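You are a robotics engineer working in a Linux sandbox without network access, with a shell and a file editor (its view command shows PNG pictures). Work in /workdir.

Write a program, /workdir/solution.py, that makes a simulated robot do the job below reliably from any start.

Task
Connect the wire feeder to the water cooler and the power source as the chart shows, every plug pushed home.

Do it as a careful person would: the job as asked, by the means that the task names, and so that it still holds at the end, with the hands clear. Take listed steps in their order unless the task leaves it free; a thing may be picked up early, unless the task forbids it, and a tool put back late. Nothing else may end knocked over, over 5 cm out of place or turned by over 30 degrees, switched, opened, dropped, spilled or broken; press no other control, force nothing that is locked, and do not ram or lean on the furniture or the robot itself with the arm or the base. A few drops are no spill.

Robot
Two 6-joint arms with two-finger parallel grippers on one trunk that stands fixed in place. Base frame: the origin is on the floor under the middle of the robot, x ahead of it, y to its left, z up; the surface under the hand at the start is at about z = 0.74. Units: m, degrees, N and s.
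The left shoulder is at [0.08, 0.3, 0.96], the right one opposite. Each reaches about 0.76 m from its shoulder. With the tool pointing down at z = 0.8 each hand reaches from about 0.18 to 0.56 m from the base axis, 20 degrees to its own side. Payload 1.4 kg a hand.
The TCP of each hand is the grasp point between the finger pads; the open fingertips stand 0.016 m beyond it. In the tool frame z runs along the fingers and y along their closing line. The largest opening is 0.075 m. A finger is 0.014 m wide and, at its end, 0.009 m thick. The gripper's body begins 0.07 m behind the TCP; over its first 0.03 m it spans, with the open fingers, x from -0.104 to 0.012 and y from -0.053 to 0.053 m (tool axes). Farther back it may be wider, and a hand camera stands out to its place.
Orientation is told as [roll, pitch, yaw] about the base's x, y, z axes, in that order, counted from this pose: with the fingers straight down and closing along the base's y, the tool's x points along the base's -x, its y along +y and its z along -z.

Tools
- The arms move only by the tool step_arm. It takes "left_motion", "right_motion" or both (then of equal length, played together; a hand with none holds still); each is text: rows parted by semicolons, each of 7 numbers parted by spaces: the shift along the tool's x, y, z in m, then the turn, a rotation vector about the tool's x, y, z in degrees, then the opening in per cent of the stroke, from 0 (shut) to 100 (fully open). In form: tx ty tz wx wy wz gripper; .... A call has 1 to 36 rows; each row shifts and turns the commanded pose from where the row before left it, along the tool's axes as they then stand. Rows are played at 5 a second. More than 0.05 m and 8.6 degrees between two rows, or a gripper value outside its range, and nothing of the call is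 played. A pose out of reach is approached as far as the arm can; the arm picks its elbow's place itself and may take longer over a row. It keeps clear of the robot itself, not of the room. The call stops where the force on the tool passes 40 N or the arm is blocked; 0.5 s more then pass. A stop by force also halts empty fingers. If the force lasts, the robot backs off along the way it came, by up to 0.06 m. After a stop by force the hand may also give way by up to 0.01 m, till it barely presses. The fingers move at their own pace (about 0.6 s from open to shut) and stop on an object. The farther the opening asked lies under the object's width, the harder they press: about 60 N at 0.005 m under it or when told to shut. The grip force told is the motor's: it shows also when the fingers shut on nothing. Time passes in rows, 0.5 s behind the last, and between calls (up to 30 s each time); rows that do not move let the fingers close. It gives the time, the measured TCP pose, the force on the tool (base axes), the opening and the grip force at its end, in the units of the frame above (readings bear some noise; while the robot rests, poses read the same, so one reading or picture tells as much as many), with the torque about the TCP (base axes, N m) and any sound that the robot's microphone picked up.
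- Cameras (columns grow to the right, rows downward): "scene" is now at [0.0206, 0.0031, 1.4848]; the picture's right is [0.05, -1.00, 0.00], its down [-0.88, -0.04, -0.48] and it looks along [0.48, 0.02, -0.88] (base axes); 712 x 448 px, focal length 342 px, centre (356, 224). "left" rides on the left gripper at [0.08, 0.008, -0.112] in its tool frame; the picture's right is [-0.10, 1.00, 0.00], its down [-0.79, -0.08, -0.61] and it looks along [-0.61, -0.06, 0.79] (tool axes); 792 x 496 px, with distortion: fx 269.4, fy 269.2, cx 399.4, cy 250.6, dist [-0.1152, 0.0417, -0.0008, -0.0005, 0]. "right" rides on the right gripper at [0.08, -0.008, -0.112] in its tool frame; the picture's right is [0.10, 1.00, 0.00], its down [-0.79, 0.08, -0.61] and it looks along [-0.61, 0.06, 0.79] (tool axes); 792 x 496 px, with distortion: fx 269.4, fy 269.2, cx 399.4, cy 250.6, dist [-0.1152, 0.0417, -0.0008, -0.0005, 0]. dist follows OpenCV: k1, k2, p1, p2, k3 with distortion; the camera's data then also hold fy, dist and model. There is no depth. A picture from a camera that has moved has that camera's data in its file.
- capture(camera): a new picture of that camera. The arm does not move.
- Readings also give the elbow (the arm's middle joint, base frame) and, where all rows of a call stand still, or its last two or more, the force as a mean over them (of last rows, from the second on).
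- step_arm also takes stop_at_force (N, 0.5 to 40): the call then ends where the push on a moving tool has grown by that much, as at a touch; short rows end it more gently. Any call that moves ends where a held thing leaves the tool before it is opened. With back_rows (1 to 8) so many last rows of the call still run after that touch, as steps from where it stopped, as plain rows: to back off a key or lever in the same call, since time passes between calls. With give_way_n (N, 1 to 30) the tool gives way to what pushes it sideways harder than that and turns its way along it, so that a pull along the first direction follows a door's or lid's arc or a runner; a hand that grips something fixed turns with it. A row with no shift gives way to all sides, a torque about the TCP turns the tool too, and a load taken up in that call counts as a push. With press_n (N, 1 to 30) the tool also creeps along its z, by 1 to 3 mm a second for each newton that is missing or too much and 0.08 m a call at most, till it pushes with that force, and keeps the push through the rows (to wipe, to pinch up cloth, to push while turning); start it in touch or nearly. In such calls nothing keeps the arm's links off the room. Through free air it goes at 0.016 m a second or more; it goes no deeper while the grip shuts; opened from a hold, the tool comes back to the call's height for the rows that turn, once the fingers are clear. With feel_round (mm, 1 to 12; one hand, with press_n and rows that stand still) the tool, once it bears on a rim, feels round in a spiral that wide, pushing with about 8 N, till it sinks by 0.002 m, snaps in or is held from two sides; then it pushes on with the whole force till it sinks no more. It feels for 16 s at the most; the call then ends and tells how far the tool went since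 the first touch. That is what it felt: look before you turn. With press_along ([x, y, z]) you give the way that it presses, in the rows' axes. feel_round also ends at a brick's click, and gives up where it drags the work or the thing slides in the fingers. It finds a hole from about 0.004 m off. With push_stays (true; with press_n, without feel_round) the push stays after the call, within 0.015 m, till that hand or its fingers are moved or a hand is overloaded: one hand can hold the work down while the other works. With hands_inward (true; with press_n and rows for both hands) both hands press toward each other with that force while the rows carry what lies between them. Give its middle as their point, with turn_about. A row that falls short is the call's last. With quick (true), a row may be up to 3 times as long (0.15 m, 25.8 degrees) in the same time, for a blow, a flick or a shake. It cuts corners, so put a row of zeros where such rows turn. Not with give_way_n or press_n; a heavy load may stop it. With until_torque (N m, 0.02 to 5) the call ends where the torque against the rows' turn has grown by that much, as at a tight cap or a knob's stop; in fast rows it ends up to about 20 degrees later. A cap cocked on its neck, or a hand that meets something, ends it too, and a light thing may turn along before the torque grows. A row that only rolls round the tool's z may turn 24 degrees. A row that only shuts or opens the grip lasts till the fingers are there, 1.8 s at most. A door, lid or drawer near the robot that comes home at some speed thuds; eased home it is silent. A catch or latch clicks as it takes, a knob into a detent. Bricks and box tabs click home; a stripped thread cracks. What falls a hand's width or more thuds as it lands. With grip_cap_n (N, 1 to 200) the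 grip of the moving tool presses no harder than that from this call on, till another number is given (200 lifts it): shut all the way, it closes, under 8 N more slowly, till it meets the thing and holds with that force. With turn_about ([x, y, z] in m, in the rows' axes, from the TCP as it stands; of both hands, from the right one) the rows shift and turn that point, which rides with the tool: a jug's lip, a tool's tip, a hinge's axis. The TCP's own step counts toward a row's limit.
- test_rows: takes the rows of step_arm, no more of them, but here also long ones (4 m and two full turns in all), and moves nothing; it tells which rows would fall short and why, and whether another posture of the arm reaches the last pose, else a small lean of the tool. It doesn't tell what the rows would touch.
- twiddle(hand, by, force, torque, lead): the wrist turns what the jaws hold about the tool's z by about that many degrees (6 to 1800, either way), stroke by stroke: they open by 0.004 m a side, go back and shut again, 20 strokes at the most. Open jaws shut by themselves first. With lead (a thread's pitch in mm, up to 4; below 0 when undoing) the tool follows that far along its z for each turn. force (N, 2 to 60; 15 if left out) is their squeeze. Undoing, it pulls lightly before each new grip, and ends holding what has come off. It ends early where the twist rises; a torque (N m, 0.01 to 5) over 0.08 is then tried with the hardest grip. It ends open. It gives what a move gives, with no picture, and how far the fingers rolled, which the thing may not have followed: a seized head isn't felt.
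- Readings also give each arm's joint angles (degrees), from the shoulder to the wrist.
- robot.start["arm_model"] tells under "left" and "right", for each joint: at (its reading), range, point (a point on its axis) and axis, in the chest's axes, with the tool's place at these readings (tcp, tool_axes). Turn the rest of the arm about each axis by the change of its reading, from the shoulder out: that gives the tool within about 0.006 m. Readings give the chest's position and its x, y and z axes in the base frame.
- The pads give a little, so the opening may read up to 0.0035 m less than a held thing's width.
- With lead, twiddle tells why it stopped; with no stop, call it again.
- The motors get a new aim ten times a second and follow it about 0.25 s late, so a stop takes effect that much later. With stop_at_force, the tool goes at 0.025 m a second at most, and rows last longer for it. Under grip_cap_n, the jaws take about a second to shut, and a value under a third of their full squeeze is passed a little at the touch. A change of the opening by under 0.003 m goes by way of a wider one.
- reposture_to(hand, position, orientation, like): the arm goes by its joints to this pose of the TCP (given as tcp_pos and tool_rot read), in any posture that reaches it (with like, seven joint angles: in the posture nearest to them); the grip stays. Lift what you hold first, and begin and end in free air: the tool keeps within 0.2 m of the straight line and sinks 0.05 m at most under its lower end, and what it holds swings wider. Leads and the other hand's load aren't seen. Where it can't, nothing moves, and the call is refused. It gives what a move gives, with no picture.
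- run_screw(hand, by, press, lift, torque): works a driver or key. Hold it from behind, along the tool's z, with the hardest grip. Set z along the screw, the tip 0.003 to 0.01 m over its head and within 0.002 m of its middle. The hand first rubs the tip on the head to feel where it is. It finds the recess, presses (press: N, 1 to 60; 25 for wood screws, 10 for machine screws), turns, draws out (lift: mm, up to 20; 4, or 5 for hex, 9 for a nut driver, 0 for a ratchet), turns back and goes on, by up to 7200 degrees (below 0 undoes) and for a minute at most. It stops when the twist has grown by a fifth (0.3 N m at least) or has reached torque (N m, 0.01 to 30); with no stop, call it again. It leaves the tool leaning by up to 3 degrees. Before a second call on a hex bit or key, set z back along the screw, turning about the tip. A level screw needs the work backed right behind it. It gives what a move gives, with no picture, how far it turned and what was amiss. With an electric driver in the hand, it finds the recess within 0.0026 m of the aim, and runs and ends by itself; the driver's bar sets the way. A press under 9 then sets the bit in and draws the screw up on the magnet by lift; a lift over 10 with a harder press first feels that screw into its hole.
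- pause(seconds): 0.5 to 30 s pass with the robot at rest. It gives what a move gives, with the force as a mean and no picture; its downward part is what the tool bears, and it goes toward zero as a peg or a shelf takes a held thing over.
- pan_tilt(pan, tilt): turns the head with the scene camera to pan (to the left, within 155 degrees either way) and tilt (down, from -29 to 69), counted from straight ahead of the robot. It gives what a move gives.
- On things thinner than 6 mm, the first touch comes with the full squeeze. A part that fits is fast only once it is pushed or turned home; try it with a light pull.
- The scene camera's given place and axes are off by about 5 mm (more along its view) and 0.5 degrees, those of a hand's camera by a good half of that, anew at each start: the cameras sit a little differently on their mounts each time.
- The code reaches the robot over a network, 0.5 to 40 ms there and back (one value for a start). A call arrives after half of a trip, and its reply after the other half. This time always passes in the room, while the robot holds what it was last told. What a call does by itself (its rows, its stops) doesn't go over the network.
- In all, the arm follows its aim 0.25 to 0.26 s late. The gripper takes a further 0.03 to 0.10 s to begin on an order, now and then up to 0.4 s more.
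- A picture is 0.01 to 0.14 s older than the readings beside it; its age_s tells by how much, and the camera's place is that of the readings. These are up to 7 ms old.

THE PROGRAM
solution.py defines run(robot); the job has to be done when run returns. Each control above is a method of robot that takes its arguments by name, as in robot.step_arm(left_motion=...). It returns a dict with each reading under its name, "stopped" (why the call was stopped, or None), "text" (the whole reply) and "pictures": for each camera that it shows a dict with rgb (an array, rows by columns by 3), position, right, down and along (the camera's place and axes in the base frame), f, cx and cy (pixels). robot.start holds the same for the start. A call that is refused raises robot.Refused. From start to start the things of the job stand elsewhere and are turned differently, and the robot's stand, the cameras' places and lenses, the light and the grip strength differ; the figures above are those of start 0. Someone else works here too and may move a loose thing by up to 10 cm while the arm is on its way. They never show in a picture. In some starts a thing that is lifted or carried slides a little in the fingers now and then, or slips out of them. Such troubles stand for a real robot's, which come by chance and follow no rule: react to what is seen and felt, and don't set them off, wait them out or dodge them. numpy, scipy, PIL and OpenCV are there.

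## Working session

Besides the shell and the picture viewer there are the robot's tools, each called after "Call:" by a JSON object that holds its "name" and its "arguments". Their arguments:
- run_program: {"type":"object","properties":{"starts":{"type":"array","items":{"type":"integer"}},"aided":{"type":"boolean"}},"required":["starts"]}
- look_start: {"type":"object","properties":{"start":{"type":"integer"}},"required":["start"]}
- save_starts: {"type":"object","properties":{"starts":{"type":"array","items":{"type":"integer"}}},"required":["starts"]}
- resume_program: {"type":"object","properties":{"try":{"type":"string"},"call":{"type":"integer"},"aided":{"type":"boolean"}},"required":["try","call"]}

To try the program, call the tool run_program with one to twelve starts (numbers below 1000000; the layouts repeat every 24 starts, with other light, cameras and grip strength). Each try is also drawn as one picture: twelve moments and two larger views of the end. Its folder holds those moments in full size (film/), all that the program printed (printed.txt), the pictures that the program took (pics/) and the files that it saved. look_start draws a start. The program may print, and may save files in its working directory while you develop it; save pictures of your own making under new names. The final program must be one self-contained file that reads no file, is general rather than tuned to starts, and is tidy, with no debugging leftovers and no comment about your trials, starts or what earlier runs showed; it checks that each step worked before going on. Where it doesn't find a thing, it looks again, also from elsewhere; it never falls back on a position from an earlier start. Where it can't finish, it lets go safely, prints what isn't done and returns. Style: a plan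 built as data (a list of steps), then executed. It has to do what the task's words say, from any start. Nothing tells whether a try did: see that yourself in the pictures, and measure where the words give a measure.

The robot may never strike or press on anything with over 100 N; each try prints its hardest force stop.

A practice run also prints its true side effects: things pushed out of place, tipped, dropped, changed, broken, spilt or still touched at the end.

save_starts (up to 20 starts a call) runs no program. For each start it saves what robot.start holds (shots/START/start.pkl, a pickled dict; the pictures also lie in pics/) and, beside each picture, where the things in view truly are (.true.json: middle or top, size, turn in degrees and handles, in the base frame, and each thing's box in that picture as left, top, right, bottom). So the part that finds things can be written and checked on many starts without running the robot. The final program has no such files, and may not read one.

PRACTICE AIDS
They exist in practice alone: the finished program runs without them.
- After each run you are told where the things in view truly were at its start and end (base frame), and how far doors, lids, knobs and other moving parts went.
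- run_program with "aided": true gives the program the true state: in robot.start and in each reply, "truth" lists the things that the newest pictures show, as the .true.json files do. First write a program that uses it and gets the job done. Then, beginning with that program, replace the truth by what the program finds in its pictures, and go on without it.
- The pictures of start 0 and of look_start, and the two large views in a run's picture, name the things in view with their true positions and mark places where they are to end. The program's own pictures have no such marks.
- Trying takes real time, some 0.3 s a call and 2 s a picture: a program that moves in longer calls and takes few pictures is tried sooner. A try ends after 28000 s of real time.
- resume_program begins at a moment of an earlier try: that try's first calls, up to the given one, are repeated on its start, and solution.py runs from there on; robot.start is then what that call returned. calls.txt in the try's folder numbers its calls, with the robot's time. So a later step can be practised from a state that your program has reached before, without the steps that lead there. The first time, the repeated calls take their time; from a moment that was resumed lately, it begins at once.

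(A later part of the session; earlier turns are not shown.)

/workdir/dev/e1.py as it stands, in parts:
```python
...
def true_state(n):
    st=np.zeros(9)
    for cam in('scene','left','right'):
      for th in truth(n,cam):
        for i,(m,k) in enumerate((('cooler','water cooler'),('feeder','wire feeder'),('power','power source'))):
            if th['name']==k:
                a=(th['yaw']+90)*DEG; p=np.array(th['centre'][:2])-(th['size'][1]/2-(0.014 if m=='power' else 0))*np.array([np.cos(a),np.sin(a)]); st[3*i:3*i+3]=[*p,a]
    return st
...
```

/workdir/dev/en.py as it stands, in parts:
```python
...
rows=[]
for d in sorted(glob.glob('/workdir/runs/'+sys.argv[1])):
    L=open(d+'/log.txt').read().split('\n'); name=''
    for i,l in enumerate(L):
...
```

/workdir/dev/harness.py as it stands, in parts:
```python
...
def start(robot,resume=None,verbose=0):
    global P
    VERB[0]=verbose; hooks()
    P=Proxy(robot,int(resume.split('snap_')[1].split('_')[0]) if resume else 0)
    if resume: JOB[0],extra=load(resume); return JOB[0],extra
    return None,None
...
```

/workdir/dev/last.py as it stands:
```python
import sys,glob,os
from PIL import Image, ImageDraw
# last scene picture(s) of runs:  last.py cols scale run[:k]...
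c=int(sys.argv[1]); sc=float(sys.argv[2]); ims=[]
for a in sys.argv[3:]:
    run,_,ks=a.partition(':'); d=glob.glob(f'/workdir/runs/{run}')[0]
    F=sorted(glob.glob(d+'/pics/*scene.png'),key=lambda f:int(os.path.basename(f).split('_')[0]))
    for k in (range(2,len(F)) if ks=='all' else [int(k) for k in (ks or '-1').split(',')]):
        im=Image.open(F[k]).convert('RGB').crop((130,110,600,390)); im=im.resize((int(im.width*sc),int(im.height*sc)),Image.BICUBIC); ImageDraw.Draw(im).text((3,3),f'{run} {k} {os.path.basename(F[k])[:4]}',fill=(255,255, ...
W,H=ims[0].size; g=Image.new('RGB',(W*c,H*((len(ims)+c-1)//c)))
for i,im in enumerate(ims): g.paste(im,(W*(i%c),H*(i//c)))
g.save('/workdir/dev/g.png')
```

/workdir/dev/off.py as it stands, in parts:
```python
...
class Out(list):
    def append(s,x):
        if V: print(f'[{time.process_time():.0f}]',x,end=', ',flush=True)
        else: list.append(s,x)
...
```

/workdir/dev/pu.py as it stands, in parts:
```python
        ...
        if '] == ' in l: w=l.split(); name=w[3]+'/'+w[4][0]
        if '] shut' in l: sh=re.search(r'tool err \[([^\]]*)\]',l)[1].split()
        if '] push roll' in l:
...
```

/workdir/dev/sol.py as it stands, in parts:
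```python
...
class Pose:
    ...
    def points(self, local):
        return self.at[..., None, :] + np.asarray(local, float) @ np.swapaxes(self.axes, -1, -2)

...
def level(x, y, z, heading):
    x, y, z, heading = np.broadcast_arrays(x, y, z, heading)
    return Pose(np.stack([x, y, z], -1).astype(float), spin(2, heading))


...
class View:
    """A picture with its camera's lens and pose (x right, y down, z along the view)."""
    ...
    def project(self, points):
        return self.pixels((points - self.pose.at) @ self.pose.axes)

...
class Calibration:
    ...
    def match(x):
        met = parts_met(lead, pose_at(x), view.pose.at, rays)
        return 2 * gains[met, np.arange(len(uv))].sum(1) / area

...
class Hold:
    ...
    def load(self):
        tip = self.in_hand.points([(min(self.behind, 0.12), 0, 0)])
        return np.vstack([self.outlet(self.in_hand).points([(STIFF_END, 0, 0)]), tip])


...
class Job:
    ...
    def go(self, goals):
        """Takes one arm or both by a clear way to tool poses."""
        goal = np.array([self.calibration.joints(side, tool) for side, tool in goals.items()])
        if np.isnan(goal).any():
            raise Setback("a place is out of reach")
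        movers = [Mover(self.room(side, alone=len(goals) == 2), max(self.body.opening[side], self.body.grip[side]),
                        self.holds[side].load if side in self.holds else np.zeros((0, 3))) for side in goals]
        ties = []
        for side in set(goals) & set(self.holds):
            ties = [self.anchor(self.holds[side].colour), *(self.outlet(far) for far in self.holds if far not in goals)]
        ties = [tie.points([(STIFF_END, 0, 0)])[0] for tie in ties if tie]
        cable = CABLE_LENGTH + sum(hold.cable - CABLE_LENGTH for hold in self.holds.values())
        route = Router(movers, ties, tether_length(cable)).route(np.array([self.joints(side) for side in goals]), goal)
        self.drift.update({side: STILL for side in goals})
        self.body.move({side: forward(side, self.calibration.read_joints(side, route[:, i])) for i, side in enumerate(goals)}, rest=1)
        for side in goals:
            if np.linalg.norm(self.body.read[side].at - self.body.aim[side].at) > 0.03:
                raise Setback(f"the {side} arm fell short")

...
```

```bash
cd /workdir; cat > dev/sm.py <<'EOF'
"""compact log: sm.py run [from_call [to_call]]"""
import sys,re,glob
C='-c' in sys.argv; A=[a for a in sys.argv if a!='-c']
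for d in sorted(glob.glob('/workdir/runs/'+A[1])):
    lo=int(A[2]) if len(A)>2 else 0; hi=int(A[3]) if len(A)>3 else 1e9
    print('#####',d.split('/')[-1],end=''); 
    for l in open(d+'/log.txt'):
        m=re.match(r'\[(\d+) (\d+)s\] (.*)',l)
        if not m:
            if 'sol.py' in l or 'Error' in l: print('\n',l.rstrip()[-60:],end='')
            continue
        n,t,s=int(m[1]),m[2],m[3].strip()
        if not lo<=n<=hi: continue
        if s.startswith('=='): w=s.split(); print(f'\n{w[1]} {t}s:',end='')
        elif s.startswith('hold'): print(f' [{n}]',re.sub(r' match| l4[678]| s(53|50|62)\b| r0| l0','',s[5:].split(' T(')[0]),end='')
        elif s.startswith('BLIND'): print(' blind',end='')
        elif s.startswith('nohold'): print(f' [{n}] NOHOLD',end='')
        elif s.startswith('draw'): print(' draw',end='')
        elif s.startswith('down'): print(' down',end='')
        elif s.startswith('carry') and C: print(' >'+s[6:],end='')
        elif s.startswith('shut'):
            z=float(re.search(r'tool err \[([^\]]*)\]',s)[1].split()[2])
            if z>3.5: print(f' high{z:.0f}',end='')
        elif s.startswith('!!'): print(' !!',s.split(': ',1)[-1].replace('the force on the tool passed its limit at','').replace('a move was stopped in','')[:48].split('(the')[0]+';',end='')
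        elif s.startswith('push'): w=s.split(); print(f' push{w[1]}{n}'+(f' roll{w[3]}' if w[3]!='0' else ''),end='')
        elif s.startswith('tips'): print(f' x{s.count("(")}',end='')
        elif s.startswith('| heard'): print(' '+s[9:].upper().replace('SNAP','ok'),end='')
        elif s.startswith('| stopped') and ('touch' in s or 'grown' in s or 'push' in s): print(' touch',end='')
        elif 'out of reach' in s: print(' SHORT',end='')
    print()
EOF
python3 dev/sm.py '021*' -c; cat dev/a.txt | cut -c1-400
```

```text
##### 021_start1
black 24s: [10] L~f 26/+29@87 s34 l20 m2 0.82 down >L 22/+49@90 h8 [23] L!f 22/+47@88 m14 0.73 draw >L 22/+52@110 h7 [31] R~p 24/+2@-101 s34 flip m2 0.68 down >R 15/-55@-100 h8 L 10/-10@20 h7 [44] R!p 16/-51@-70 m14 0.76 >L 9/-11@0 h6 R 24/-46@-90 h7 pushLf52 !! the plug did not click home; x62 down >L 20/+48@90 h8 R 14/+6@-40 h7 [122] L!f 20/+49@74 m14 0.77 >L 9/-11@-0 h6 R 24/-46@-90 h7 pushLf130 ok x14 >R 11/-34@-1 h6 pushRp149 roll50 !!  row 2 (right hand):  40 N ; x29 down >R 13/-49@-90 h8 [187] R!p 14/-49@-70 m9 0.68 >R 11/-34@-0 h6 pushRp195 roll45 ok x14
green 325s: [213] L~f 14/+8@91 s80 flip m0 0.78 down >L 22/+47@90 h7 [226] L!f 23/+48@100 m14 0.81 draw >L 22/+52@90 h7 [234] R~p 13/+7@-77 s28 flip m3 0.53 down >R 15/-55@-100 h7 L 10/-16@-0 h10 [247] R!p 29/-49@-89 r-7 m12 0.76 >L 8/-0@0 h6 R 24/-32@-90 h7 pushLf255 ok x29 >R 10/-21@0 h7 pushRp289 roll-45 ok x35
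grey 505s:
##### 021_start2
black 24s: [10] L~f 21/+26@86 s34 flip l-20 m2 0.90 down >L 22/+49@90 h8 [23] L!f 22/+46@89 m14 0.91 draw >L 22/+48@90 h7 [31] R~p 23/-2@-92 s34 flip m2 0.74 down >R 15/-56@-110 h8 L 14/-16@-20 h7 THUD [44] NOHOLD draw >L 16/+48@90 h7 [46] R~p 25/+28@-129 s154 flip l40 r30 m-26 0.00 !! it is not where it was seen; [50] R~p 25/+28@-129 s154 flip l40 r30 m-25 0.00 SHORT !! it is not where it was seen; [54] R~p 25/+28@-129 s154 flip l40 r30 m-25 0.00 !! it is not where it was seen; [58] R~p 25/+28@-129 s154 flip l40 r30 m-26 0.00 SHORT !! it is not where it was seen; [62] R~p 25/+28@-124 s154 flip l40 r30 m-22 0.00 !! it is not where it was seen; [66] R~p 25/+28@-129 s154 flip l40 r30 m-26 0.00 !! it is not where it was seen; [70] R~p 25/+28@-124 s154 flip l40 r30 m-20 0.00 !! it is not where it was seen; [74] R~p 25/+28@-129 s154 flip l40 r30 m-25 0.00 !! it is not where it was seen; [78] R~p 24/+29@-129 s166 flip l40 r30 m-28 0.00 !! it is not where it was seen; [82] R~p 25/+28@-129 s154 flip l40 r30 m-26 0.00 !! it is not where it was seen; [86] R~p 25/+28@-124 s154 flip l40 r30 m-20 0.00 !! it is not where it was seen; [90] R~p 25/+28@-129 s154 flip l40 r30 m-25 0.00 SHORT !! it is not where it was seen; [97] NOHOLD draw >L 10/+50@90 h7 [99] R~p 21/+33@-139 s190 flip l40 r30 m-20 0.00 SHORT high5 down >R 17/-22@-90 h7 L 10/-10@-10 h7 !! there is no clear way; down >L 18/+46@90 h8 R 26/+30@-90 h7 down >R 17/-34@-110 h7
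green 344s: [118] L~f 12/+1@91 s92 flip m-1 0.82 blind down >L 22/+46@90 h7 [131] L!f 23/+49@99 m13 0.87 draw >L 22/+48@90 h7 [139] R~p 16/+17@-62 s176 l-20 m-9 0.66 high4
##### 021_start5
black 23s: [10] L~f 24/+20@89 s34 flip l-20 m2 0.84 down >L 22/+52@90 h8 [23] L!f 22/+49@89 m14 0.74 draw >L 22/+50@90 h7 [31] R~p 24/-0@-93 s34 flip l-20 m2 0.74 down >R 13/-53@-100 h8 L 10/-10@10 h7 [44] R!p 16/-48@-64 m12 0.69 high4 >L 9/-11@0 h7 R 24/-46@-90 h7 pushLf52 roll-5 ok x22 >R 10/-30@-16 h7 pushRp79 roll45 !! the plug did not click home; x39 down >R 13/-47@-90 h8 [126] R!p 14/-48@-66 m12 0.68 >R 10/-30@-16 h6 pushRp134 roll45 ok x13
green 251s: [151] L~f 4/+13@86 s80 flip r30 m-7 0.78 high7 down >L 22/+48@90 h7 [164] L!f 21/+50@103 m13 0.79 draw >L 22/+50@90 h7 [172] R~p 16/+4@-85 s28 flip m-10 0.66 down >R 17/-54@-110 h7 L 12/-14@-0 h10 [185] R!p 18/-49@-74 m13 0.71 THUD >L 8/+0@-0 h7 R 24/-32@-90 h7 THUD pushLf193 ok x14 >R 5/-18@-16 h6 pushRp212 roll10 !! the plug did not find the socket; x46 down >R 17/-34@-70 h7 [266] R!p 19/-35@-86 m-6 0.78 high11
##### 021_start7
black 24s: [10] L~f 26/+19@92 s34 l20 m2 0.83 down >L 22/+48@90 h8 [23] L!f 22/+47@89 m14 0.72 draw >L 22/+50@90 h7 [31] R~p 24/-0@-93 s34 flip m2 0.73 down >R 15/-55@-100 h8 L 14/-8@50 h7 [44] R!p 16/-52@-72 m12 0.76 >L 9/-11@0 h7 R 24/-46@-90 h7 pushLf52 !! the plug did not find the socket; x46 down >L 20/+48@90 h8 R 12/+8@-20 h7 [106] L!f 21/+48@74 m14 0.75 >L 9/-11@-0 h7 R 24/-46@-90 h7 pushLf114 ok x15 >R 8/-35@4 h6 pushRp134 roll50 ok x13
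green 249s: [151] L~f 12/+8@100 s28 l-20 m2 0.71 down >L 22/+37@90 h7 [164] L!f 22/+36@97 m14 0.75 draw >L 22/+52@90 h7 [172] R~p 13/+7@-77 s28 flip l20 m2 0.73 down >R 17/-58@-110 h7 L 14/-16@30 h10 [185] NOHOLD draw >L 16/+52@90 h7
   File "/workdir/dev/sol.py", line 1952, in run
   File "/workdir/dev/sol.py", line 1931, in connect
   File "/workdir/dev/sol.py", line 1864, in attempt
   File "/workdir/dev/sol.py", line 1890, in next_move
   File "/workdir/dev/sol.py", line 1874, in take_end
   File "/workdir/dev/sol.py", line 1750, in draw_straight
   File "/workdir/dev/sol.py", line 1587, in go
   File "/workdir/dev/sol.py", line 1142, in route
   File "/workdir/dev/sol.py", line 1177, in detour
   File "/workdir/dev/sol.py", line 1151, in vias
   File "/workdir/dev/sol.py", line 1132, in straight
   File "/workdir/dev/sol.py", line 174, in toward
   File "/workdir/dev/sol.py", line 128, in turn_vector
     raise LinAlgError("SVD did not converge")
 numpy.linalg.LinAlgError: SVD did not converge
23 10 126s rows 987 | black L~ L! draw R~ R! IN IN | green L~ L! draw R~ R! IN IN | grey L~ L! draw R~ R! IN IN | red L! | blue L~ L! draw R~ R! !!s no clear way R! IN IN | red L! draw R~ R! IN IN
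10 10 76s rows 908 | black L~ L! draw R~ R! IN IN | green L~ L! draw R~ R! IN IN | grey L~ L! draw R~ R! IN IN | red L! | blue R~ L! draw R! IN IN | red L! draw R~ R! IN IN
4 10 92s rows 1027 | black L~ L! draw R~ R! IN IN | green L~ L! draw R~ R! IN IN | grey L~ L! draw R~ R! IN IN | red L~ | blue L~ L! draw R~ R! IN IN | red L! draw R~ R! IN IN
5 10 89s rows 966 | black L~ L! draw R~ R! IN IN | green L~ L! draw R~ R! IN IN | grey L~ L! draw R~ R! IN IN | red L~ | blue L~ L! draw R~ R! IN IN | red L! draw R~ R! IN IN
9 10 84s rows 920 | black L~ L! draw R~ R! IN IN | green L~ L! draw R~ R! IN IN | grey L~ L! draw R~ R! IN IN | red L~ | blue L! draw R~ R! IN IN | red L! draw R~ R! IN IN
20 8 100s rows 1033 | black L~ L! draw R~ R! IN IN | green L~ L! draw R~ R! IN IN | grey L~ L! draw R~ R! IN IN | red L~ | blue L~ L! draw draw draw draw draw !!to draw it out draw !!to draw it out draw !!to draw it out draw !!to draw it out draw !!to draw it out | red L! draw R~ R! IN IN
14 10 118s rows 957 | black L~ L! draw R~ R! IN IN | green L~ L! draw R~ R! IN IN | grey L~ L! draw R~ R! IN IN | red L! | blue L~ L! draw R~ R! IN IN | red L! draw R~ R! IN IN
22 10 113s rows 903 | black L~ L! draw R~ R! IN IN | green L~ L! draw R~ R! IN IN | grey L~ L! draw R~ R! IN IN | red L~ | blue L! draw R~ R! IN IN | red L! draw R~ R! IN IN
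```

View /workdir/runs/021_start1/film.png

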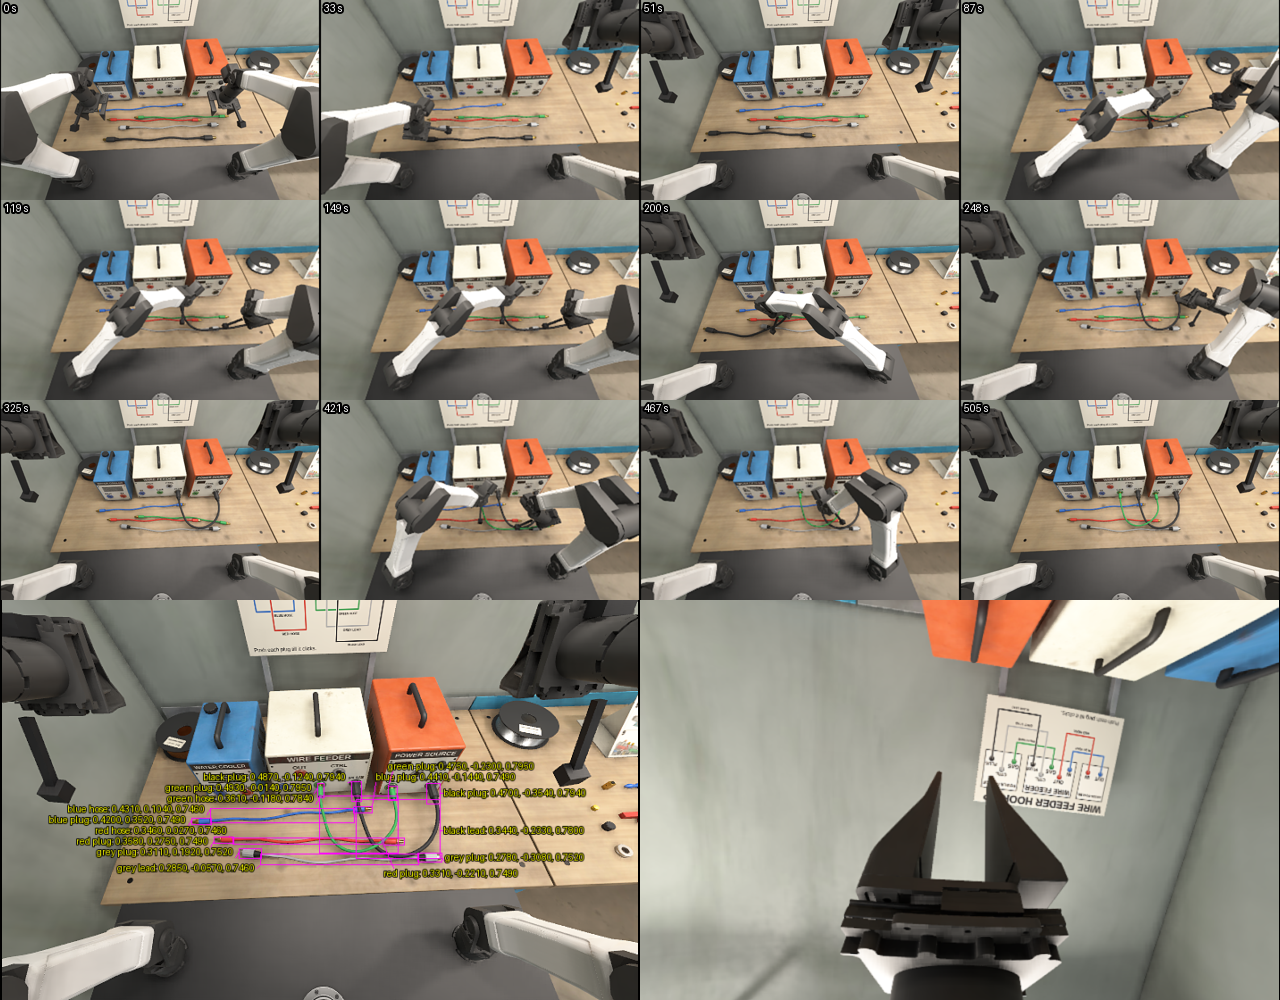

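```bash
cd /workdir; for s in 1 7; do grep -h -E "push|tips" runs/021_start$s/log.txt | cut -c1-1700; done
```

```text
[52 110s] push Lf roll 0 held [-0.3  0.  -2. ] T(2 1.2 1.2) tilt 94
[114 185s]    tips (-14.7 1.8 2.5 1N)(-13.4 -0.0 2.4 0N)(-14.0 1.1 0.7 -1N)(-3.1 1.0 0.6 3N)(1.2 0.4 -0.6 3N)(-3.0 0.8 2.4 3N)(1.2 1.5 1.6 4N)(-4.6 -2.0 3.5 2N)(1.0 -0.5 1.3 2N)(-2.7 0.6 4.5 2N)(1.0 1.2 1.8 4N)(-3.5 2.3 4.4 1N)(0.6 0.7 1.6 6N)(-4.4 2.7 -0.4 2N)(0.8 4.5 -1.9 4N)(-3.7 -0.1 5.2 3N)(1.0 1.4 3.7 4N)(-3.8 5.4 2.1 -3N)(0.7 5.5 -0.4 4N)(-4.7 4.4 2.7 0N)(0.7 5.0 1.4 4N)(-4.5 -2.0 3.9 2N)(0.4 -1.5 2.3 2N)(-3.5 4.3 5.8 1N)(1.0 3.6 0.7 4N)(-3.8 -3.7 -1.1 3N)(0.9 -1.1 -4.0 3N)(-3.8 5.6 3.4 -0N)(0.9 3.6 2.4 3N)(-3.2 -1.1 5.7 2N)(0.8 0.2 4.6 -0N)(-3.4 -2.9 0.6 -1N)(0.7 -1.7 -3.2 5N)(-5.3 -2.7 -0.2 -1N)(0.8 -1.9 -2.2 3N)(-3.6 4.0 5.0 1N)(0.4 4.3 3.7 4N)(-3.4 -3.5 2.3 2N)(0.7 -4.2 -2.7 4N)(-3.8 1.2 -3.6 2N)(1.5 2.3 -4.2 5N)(-3.0 2.3 -2.2 4N)(1.2 1.9 -3.2 3N)(-3.3 4.3 -3.5 0N)(2.9 3.4 -5.4 4N)(7.8 3.5 -4.9 2N)(9.2 4.2 -5.7 12N)(9.6 4.3 -5.8 11N)(12.2 4.7 -4.8 16N)(13.7 4.8 -4.4 12N)(14.2 5.1 -4.2 12N)(17.0 5.5 -2.9 10N)(17.6 5.8 -3.8 17N)(20.1 6.6 -3.5 22N)(20.9 6.8 -3.0 19N)(22.1 7.5 -2.9 26N)(22.8 7.9 -2.9 23N)(24.0 8.2 -2.0 26N)(24.5 8.5 -2.3 30N)(13.4 1.6 -4.3 -1N)(9.0 -2.0 -4.0 -12N)(-27.5 -0.3 -29.1 -0N)
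[130 217s] push Lf roll 0 held [ 0.1  0.  -1. ] T(1 1.5 -0.2) tilt 91
[144 233s]    tips (-16.1 0.8 0.7 1N)(-13.6 -0.5 2.3 1N)(-14.0 1.4 0.6 -2N)(-3.0 1.9 1.8 1N)(2.9 0.2 0.9 3N)(9.7 2.2 2.2 6N)(13.9 2.5 2.7 -0N)(17.0 2.9 1.9 8N)(18.1 3.3 1.5 10N)(18.5 3.5 1.5 10N)(20.5 3.9 2.0 13N)(20.7 4.0 1.9 11N)(26.4 4.3 3.8 8N)(22.7 2.4 1.5 -1N)
[149 242s] push Rp roll 50 held [-3.1  0.  -0.6] T(7 -0.4 -2.1) tilt 94
[179 275s]    tips (-14.9 0.4 0.3 1N)(-13.7 -0.3 0.9 0N)(-4.9 -0.3 1.5 3N)(0.5 0.5 -0.5 4N)(-5.1 -2.1 1.9 3N)(-0.3 0.6 -0.0 -1N)(-4.9 -1.7 2.6 4N)(-2.5 0.5 0.1 3N)(-7.5 -1.5 2.1 1N)(-3.3 0.2 0.5 2N)(-6.9 -2.1 2.1 1N)(-2.2 0.1 -0.7 2N)(-7.3 -1.5 1.0 3N)(-2.7 0.2 -1.0 3N)(-6.8 -1.8 1.1 2N)(-2.6 0.2 -0.4 2N)(-6.4 -4.2 2.3 2N)(-1.9 0.7 -0.4 1N)(2.1 1.1 -0.8 7N)(5.0 1.0 -0.8 10N)(6.1 1.7 -0.9 14N)(6.4 2.1 -1.1 14N)(7.5 2.3 -1.4 14N)(7.7 2.2 -2.0 18N)(8.7 2.7 -1.7 22N)(9.1 2.8 -1.6 24N)(9.9 2.4 -1.7 25N)(11.0 2.1 -1.1 35N)(11.3 2.2 -1.5 33N)
[195 304s] push Rp roll 45 held [-0.4  0.  -1.5] T(3 -0.0 -1.6) tilt 91
[209 320s]    tips (-14.5 -0.5 0.8 1N)(-13.5 -0.3 1.1 1N)(-14.0 -0.3 1.9 0N)(-2.7 -0.9 3.4 1N)(2.6 0.7 1.2 2N)(5.7 0.2 1.3 4N)(8.2 0.3 1.5 5N)(11.1 -0.1 1.6 5N)(13.1 0.3 0.9 11N)(14.0 0.6 1.0 13N)(15.1 0.1 1.2 16N)(15.3 0.5 1.4 13N)(19.3 -0.6 2.3 10N)(17.9 0.7 0.9 2N)
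[255 415s] push Lf roll 0 held [ 1.5  0.  -1.7] T(1 1.3 -0.2) tilt 90
[284 450s]    tips (-14.4 1.4 1.0 1N)(-3.2 0.2 1.3 -1N)(1.9 2.3 0.2 2N)(-2.7 -0.7 2.6 4N)(-0.0 -0.1 -0.8 4N)(-5.9 2.7 1.7 2N)(0.8 1.3 0.3 2N)(-5.8 -0.6 3.1 1N)(0.9 3.0 1.5 3N)(-5.3 0.4 1.3 2N)(0.7 2.0 1.4 2N)(-5.0 -0.2 2.9 -0N)(0.2 1.1 1.0 3N)(-4.8 0.1 2.3 2N)(-0.5 -0.4 2.2 7N)(-5.3 3.5 2.0 1N)(-0.7 4.7 -2.8 3N)(-6.1 2.2 2.4 1N)(-0.1 2.7 2.0 2N)(-5.9 4.9 0.6 0N)(0.9 3.1 -0.1 1N)(5.6 2.7 1.1 6N)(8.7 2.8 1.5 7N)(10.1 3.1 1.1 9N)(10.5 3.6 1.1 11N)(12.6 3.8 1.9 14N)(13.1 3.9 1.5 17N)(17.1 3.6 2.7 12N)(14.3 2.8 0.0 3N)
[289 459s] push Rp roll -45 held [-2.3  0.  -3.9] T(2 -0.4 -0.1) tilt 91
[324 500s]    tips (-14.6 -1.3 1.5 0N)(-4.5 -0.1 1.6 3N)(1.7 0.3 -0.4 3N)(-3.4 -0.2 2.2 2N)(2.8 -0.4 -0.6 5N)(-4.0 -1.5 1.5 2N)(-1.3 -4.4 -0.4 6N)(-7.2 -1.7 1.5 1N)(-1.6 -2.6 0.0 3N)(-7.2 -0.1 1.3 2N)(-0.9 -0.6 0.6 3N)(-7.3 0.9 2.1 2N)(-1.2 -0.2 1.3 4N)(-7.6 -0.5 -2.8 1N)(-0.8 -0.9 -1.8 2N)(-8.2 2.1 1.1 1N)(-1.5 1.2 2.0 1N)(-8.0 2.5 -1.0 2N)(-1.3 1.7 -1.7 3N)(-6.9 -2.3 3.0 3N)(-1.6 -2.7 1.3 4N)(-6.3 3.2 -0.7 2N)(-0.4 0.9 1.0 1N)(-5.8 3.0 1.3 1N)(-0.4 1.6 -0.6 2N)(2.8 1.7 0.1 7N)(4.1 1.2 0.0 9N)(5.6 1.5 0.3 5N)(7.0 2.0 0.0 5N)(8.2 1.2 -0.2 8N)(8.3 1.1 -0.1 9N)(9.9 1.5 -0.2 13N)(10.3 1.4 -0.1 14N)(13.8 2.4 0.3 12N)(11.8 2.4 0.0 -0N)
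[52 113s] push Lf roll 0 held [-0.   0.  -3.7] T(0 -0.6 2.0) tilt 89
[98 170s]    tips (-14.5 0.4 2.6 -1N)(-14.2 1.4 1.1 0N)(-2.1 0.3 1.2 -0N)(1.8 1.4 -0.9 3N)(-1.8 0.9 2.7 4N)(2.1 1.1 -0.8 4N)(-1.7 0.5 2.9 1N)(2.2 1.3 -1.2 2N)(-0.7 0.4 1.8 3N)(2.1 2.4 -0.1 5N)(-0.6 0.9 3.4 2N)(2.2 0.6 -1.5 3N)(-1.3 -0.5 3.0 1N)(2.2 0.9 -0.5 3N)(-1.3 1.9 2.6 1N)(1.8 1.6 -0.6 6N)(-0.0 -0.1 4.2 -3N)(2.4 -0.1 -1.0 5N)(-1.7 0.4 2.3 4N)(1.8 0.8 -0.2 3N)(-1.6 1.6 3.8 4N)(2.0 1.0 0.6 4N)(-0.9 0.5 4.3 1N)(2.2 0.4 0.0 4N)(-0.8 1.5 3.4 2N)(2.0 1.8 0.4 5N)(-1.3 0.7 3.8 2N)(2.1 1.3 1.1 6N)(-0.8 -0.9 4.8 2N)(2.2 -0.3 0.3 3N)(-1.4 1.5 2.6 1N)(1.9 1.7 1.6 4N)(-0.5 -0.7 5.4 1N)(2.1 -0.2 1.7 2N)(-0.9 1.2 3.6 4N)(2.1 1.5 2.2 3N)(-1.5 0.0 4.7 1N)(2.2 0.4 1.9 5N)(-0.9 -0.8 6.6 2N)(2.2 0.3 1.8 5N)(-1.9 2.6 3.6 4N)(2.1 3.2 3.2 4N)(-2.2 0.3 6.3 2N)(2.1 0.0 2.4 2N)(-1.7 0.4 5.6 3N)(2.1 0.9 2.5 3N)
[114 201s] push Lf roll 0 held [ 0.1  0.  -3.2] T(-1 -0.1 1.6) tilt 92
[129 219s]    tips (-15.8 1.5 -1.1 1N)(-14.6 0.5 0.3 2N)(-13.7 0.4 1.7 -2N)(-2.6 0.9 4.5 2N)(2.9 0.8 -0.2 3N)(6.8 3.7 -1.5 6N)(11.4 3.9 -2.1 6N)(16.0 4.3 -1.5 4N)(18.0 4.6 -2.3 9N)(18.9 4.7 -2.2 10N)(21.7 5.0 -1.3 14N)(21.8 5.6 -2.0 16N)(26.1 5.9 -0.6 16N)(28.0 5.9 -1.0 18N)(23.9 3.3 -3.3 6N)
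[134 229s] push Rp roll 50 held [-1.4  0.  -2.2] T(5 -0.7 -0.2) tilt 91
[147 244s]    tips (-13.5 -0.2 1.6 1N)(-13.6 -0.9 1.6 1N)(-3.4 -0.1 2.4 2N)(2.3 0.8 0.6 4N)(4.8 0.1 1.2 6N)(7.3 0.3 1.4 3N)(9.9 0.0 1.5 5N)(11.2 0.3 1.2 10N)(11.2 0.3 1.2 10N)(13.1 0.4 1.6 13N)(13.7 0.7 1.5 17N)(18.2 -0.8 2.0 13N)(16.2 1.1 0.5 7N)
```

```bash
cd /workdir; sed -i 's/im=Image.open(F\[k\]).convert(.RGB.).crop((130,110,600,390))/im=Image.open(F[k]).convert("RGB").crop((90,130,660,390))/' dev/last.py; python3 dev/last.py 3 1.1 021_start2:3,4,5 021_start5:7,8,9,10,11 021_start7:-3,-2,-1 021_start1:-2
```

```text
(no output)
```

View /workdir/dev/g.png

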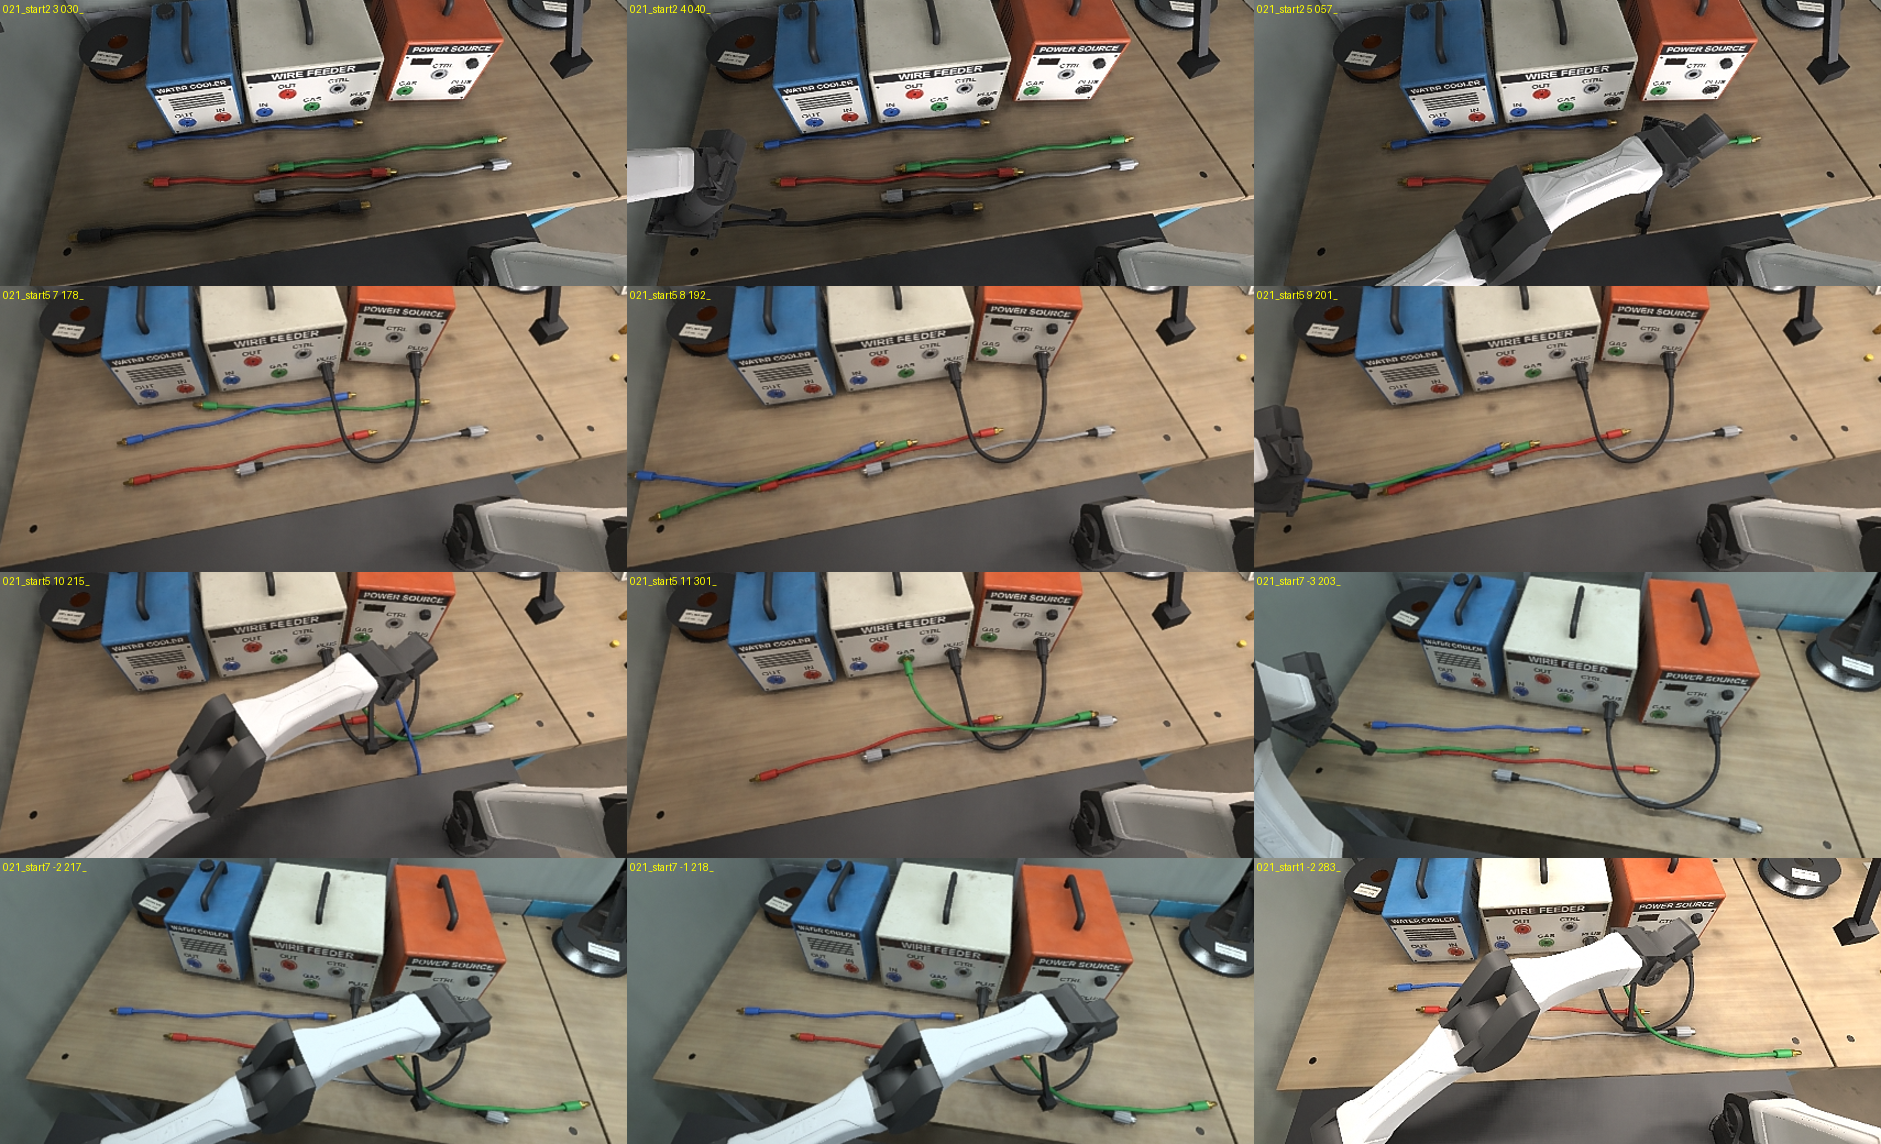

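```bash
cd /workdir; python3 - <<'EOF'
import sys; sys.path.insert(0,'/workdir/dev')
from e1 import *
import pickle
from PIL import Image, ImageDraw
ims=[]
for n in range(24):
    s=pickle.load(open(f'shots/{n}/start.pkl','rb')); v=View('scene',s['pictures']['scene']); st=true_state(n)
    F=level(st[3],st[4],TABLE+0.006,st[5])
    b,l=np.meshgrid(np.arange(-0.02,0.36,0.0016),np.arange(0.52,-0.5,-0.0016),indexing='ij')
    uv,ok=v.project(F.points(np.stack([-b,l,0*b],-1).reshape(-1,3)))
    im=cv2.remap(v.rgb,uv.reshape(b.shape+(2,)).astype(np.float32),None,cv2.INTER_CUBIC); im=np.clip(im*150/np.median(im),0,255).astype(np.uint8)
    im=Image.fromarray(im); ImageDraw.Draw(im).text((3,3),str(n),fill=(255,255,0)); ims.append(im)
W,H=ims[0].size
g=Image.new('RGB',(W*3,H*8))
for i,im in enumerate(ims): g.paste(im,(W*(i%3),H*(i//3)))
g.save('dev/g.png')
EOF
```

```text
<stdin>:11: RuntimeWarning: divide by zero encountered in divide
<stdin>:11: RuntimeWarning: invalid value encountered in divide
<stdin>:11: RuntimeWarning: invalid value encountered in cast
```

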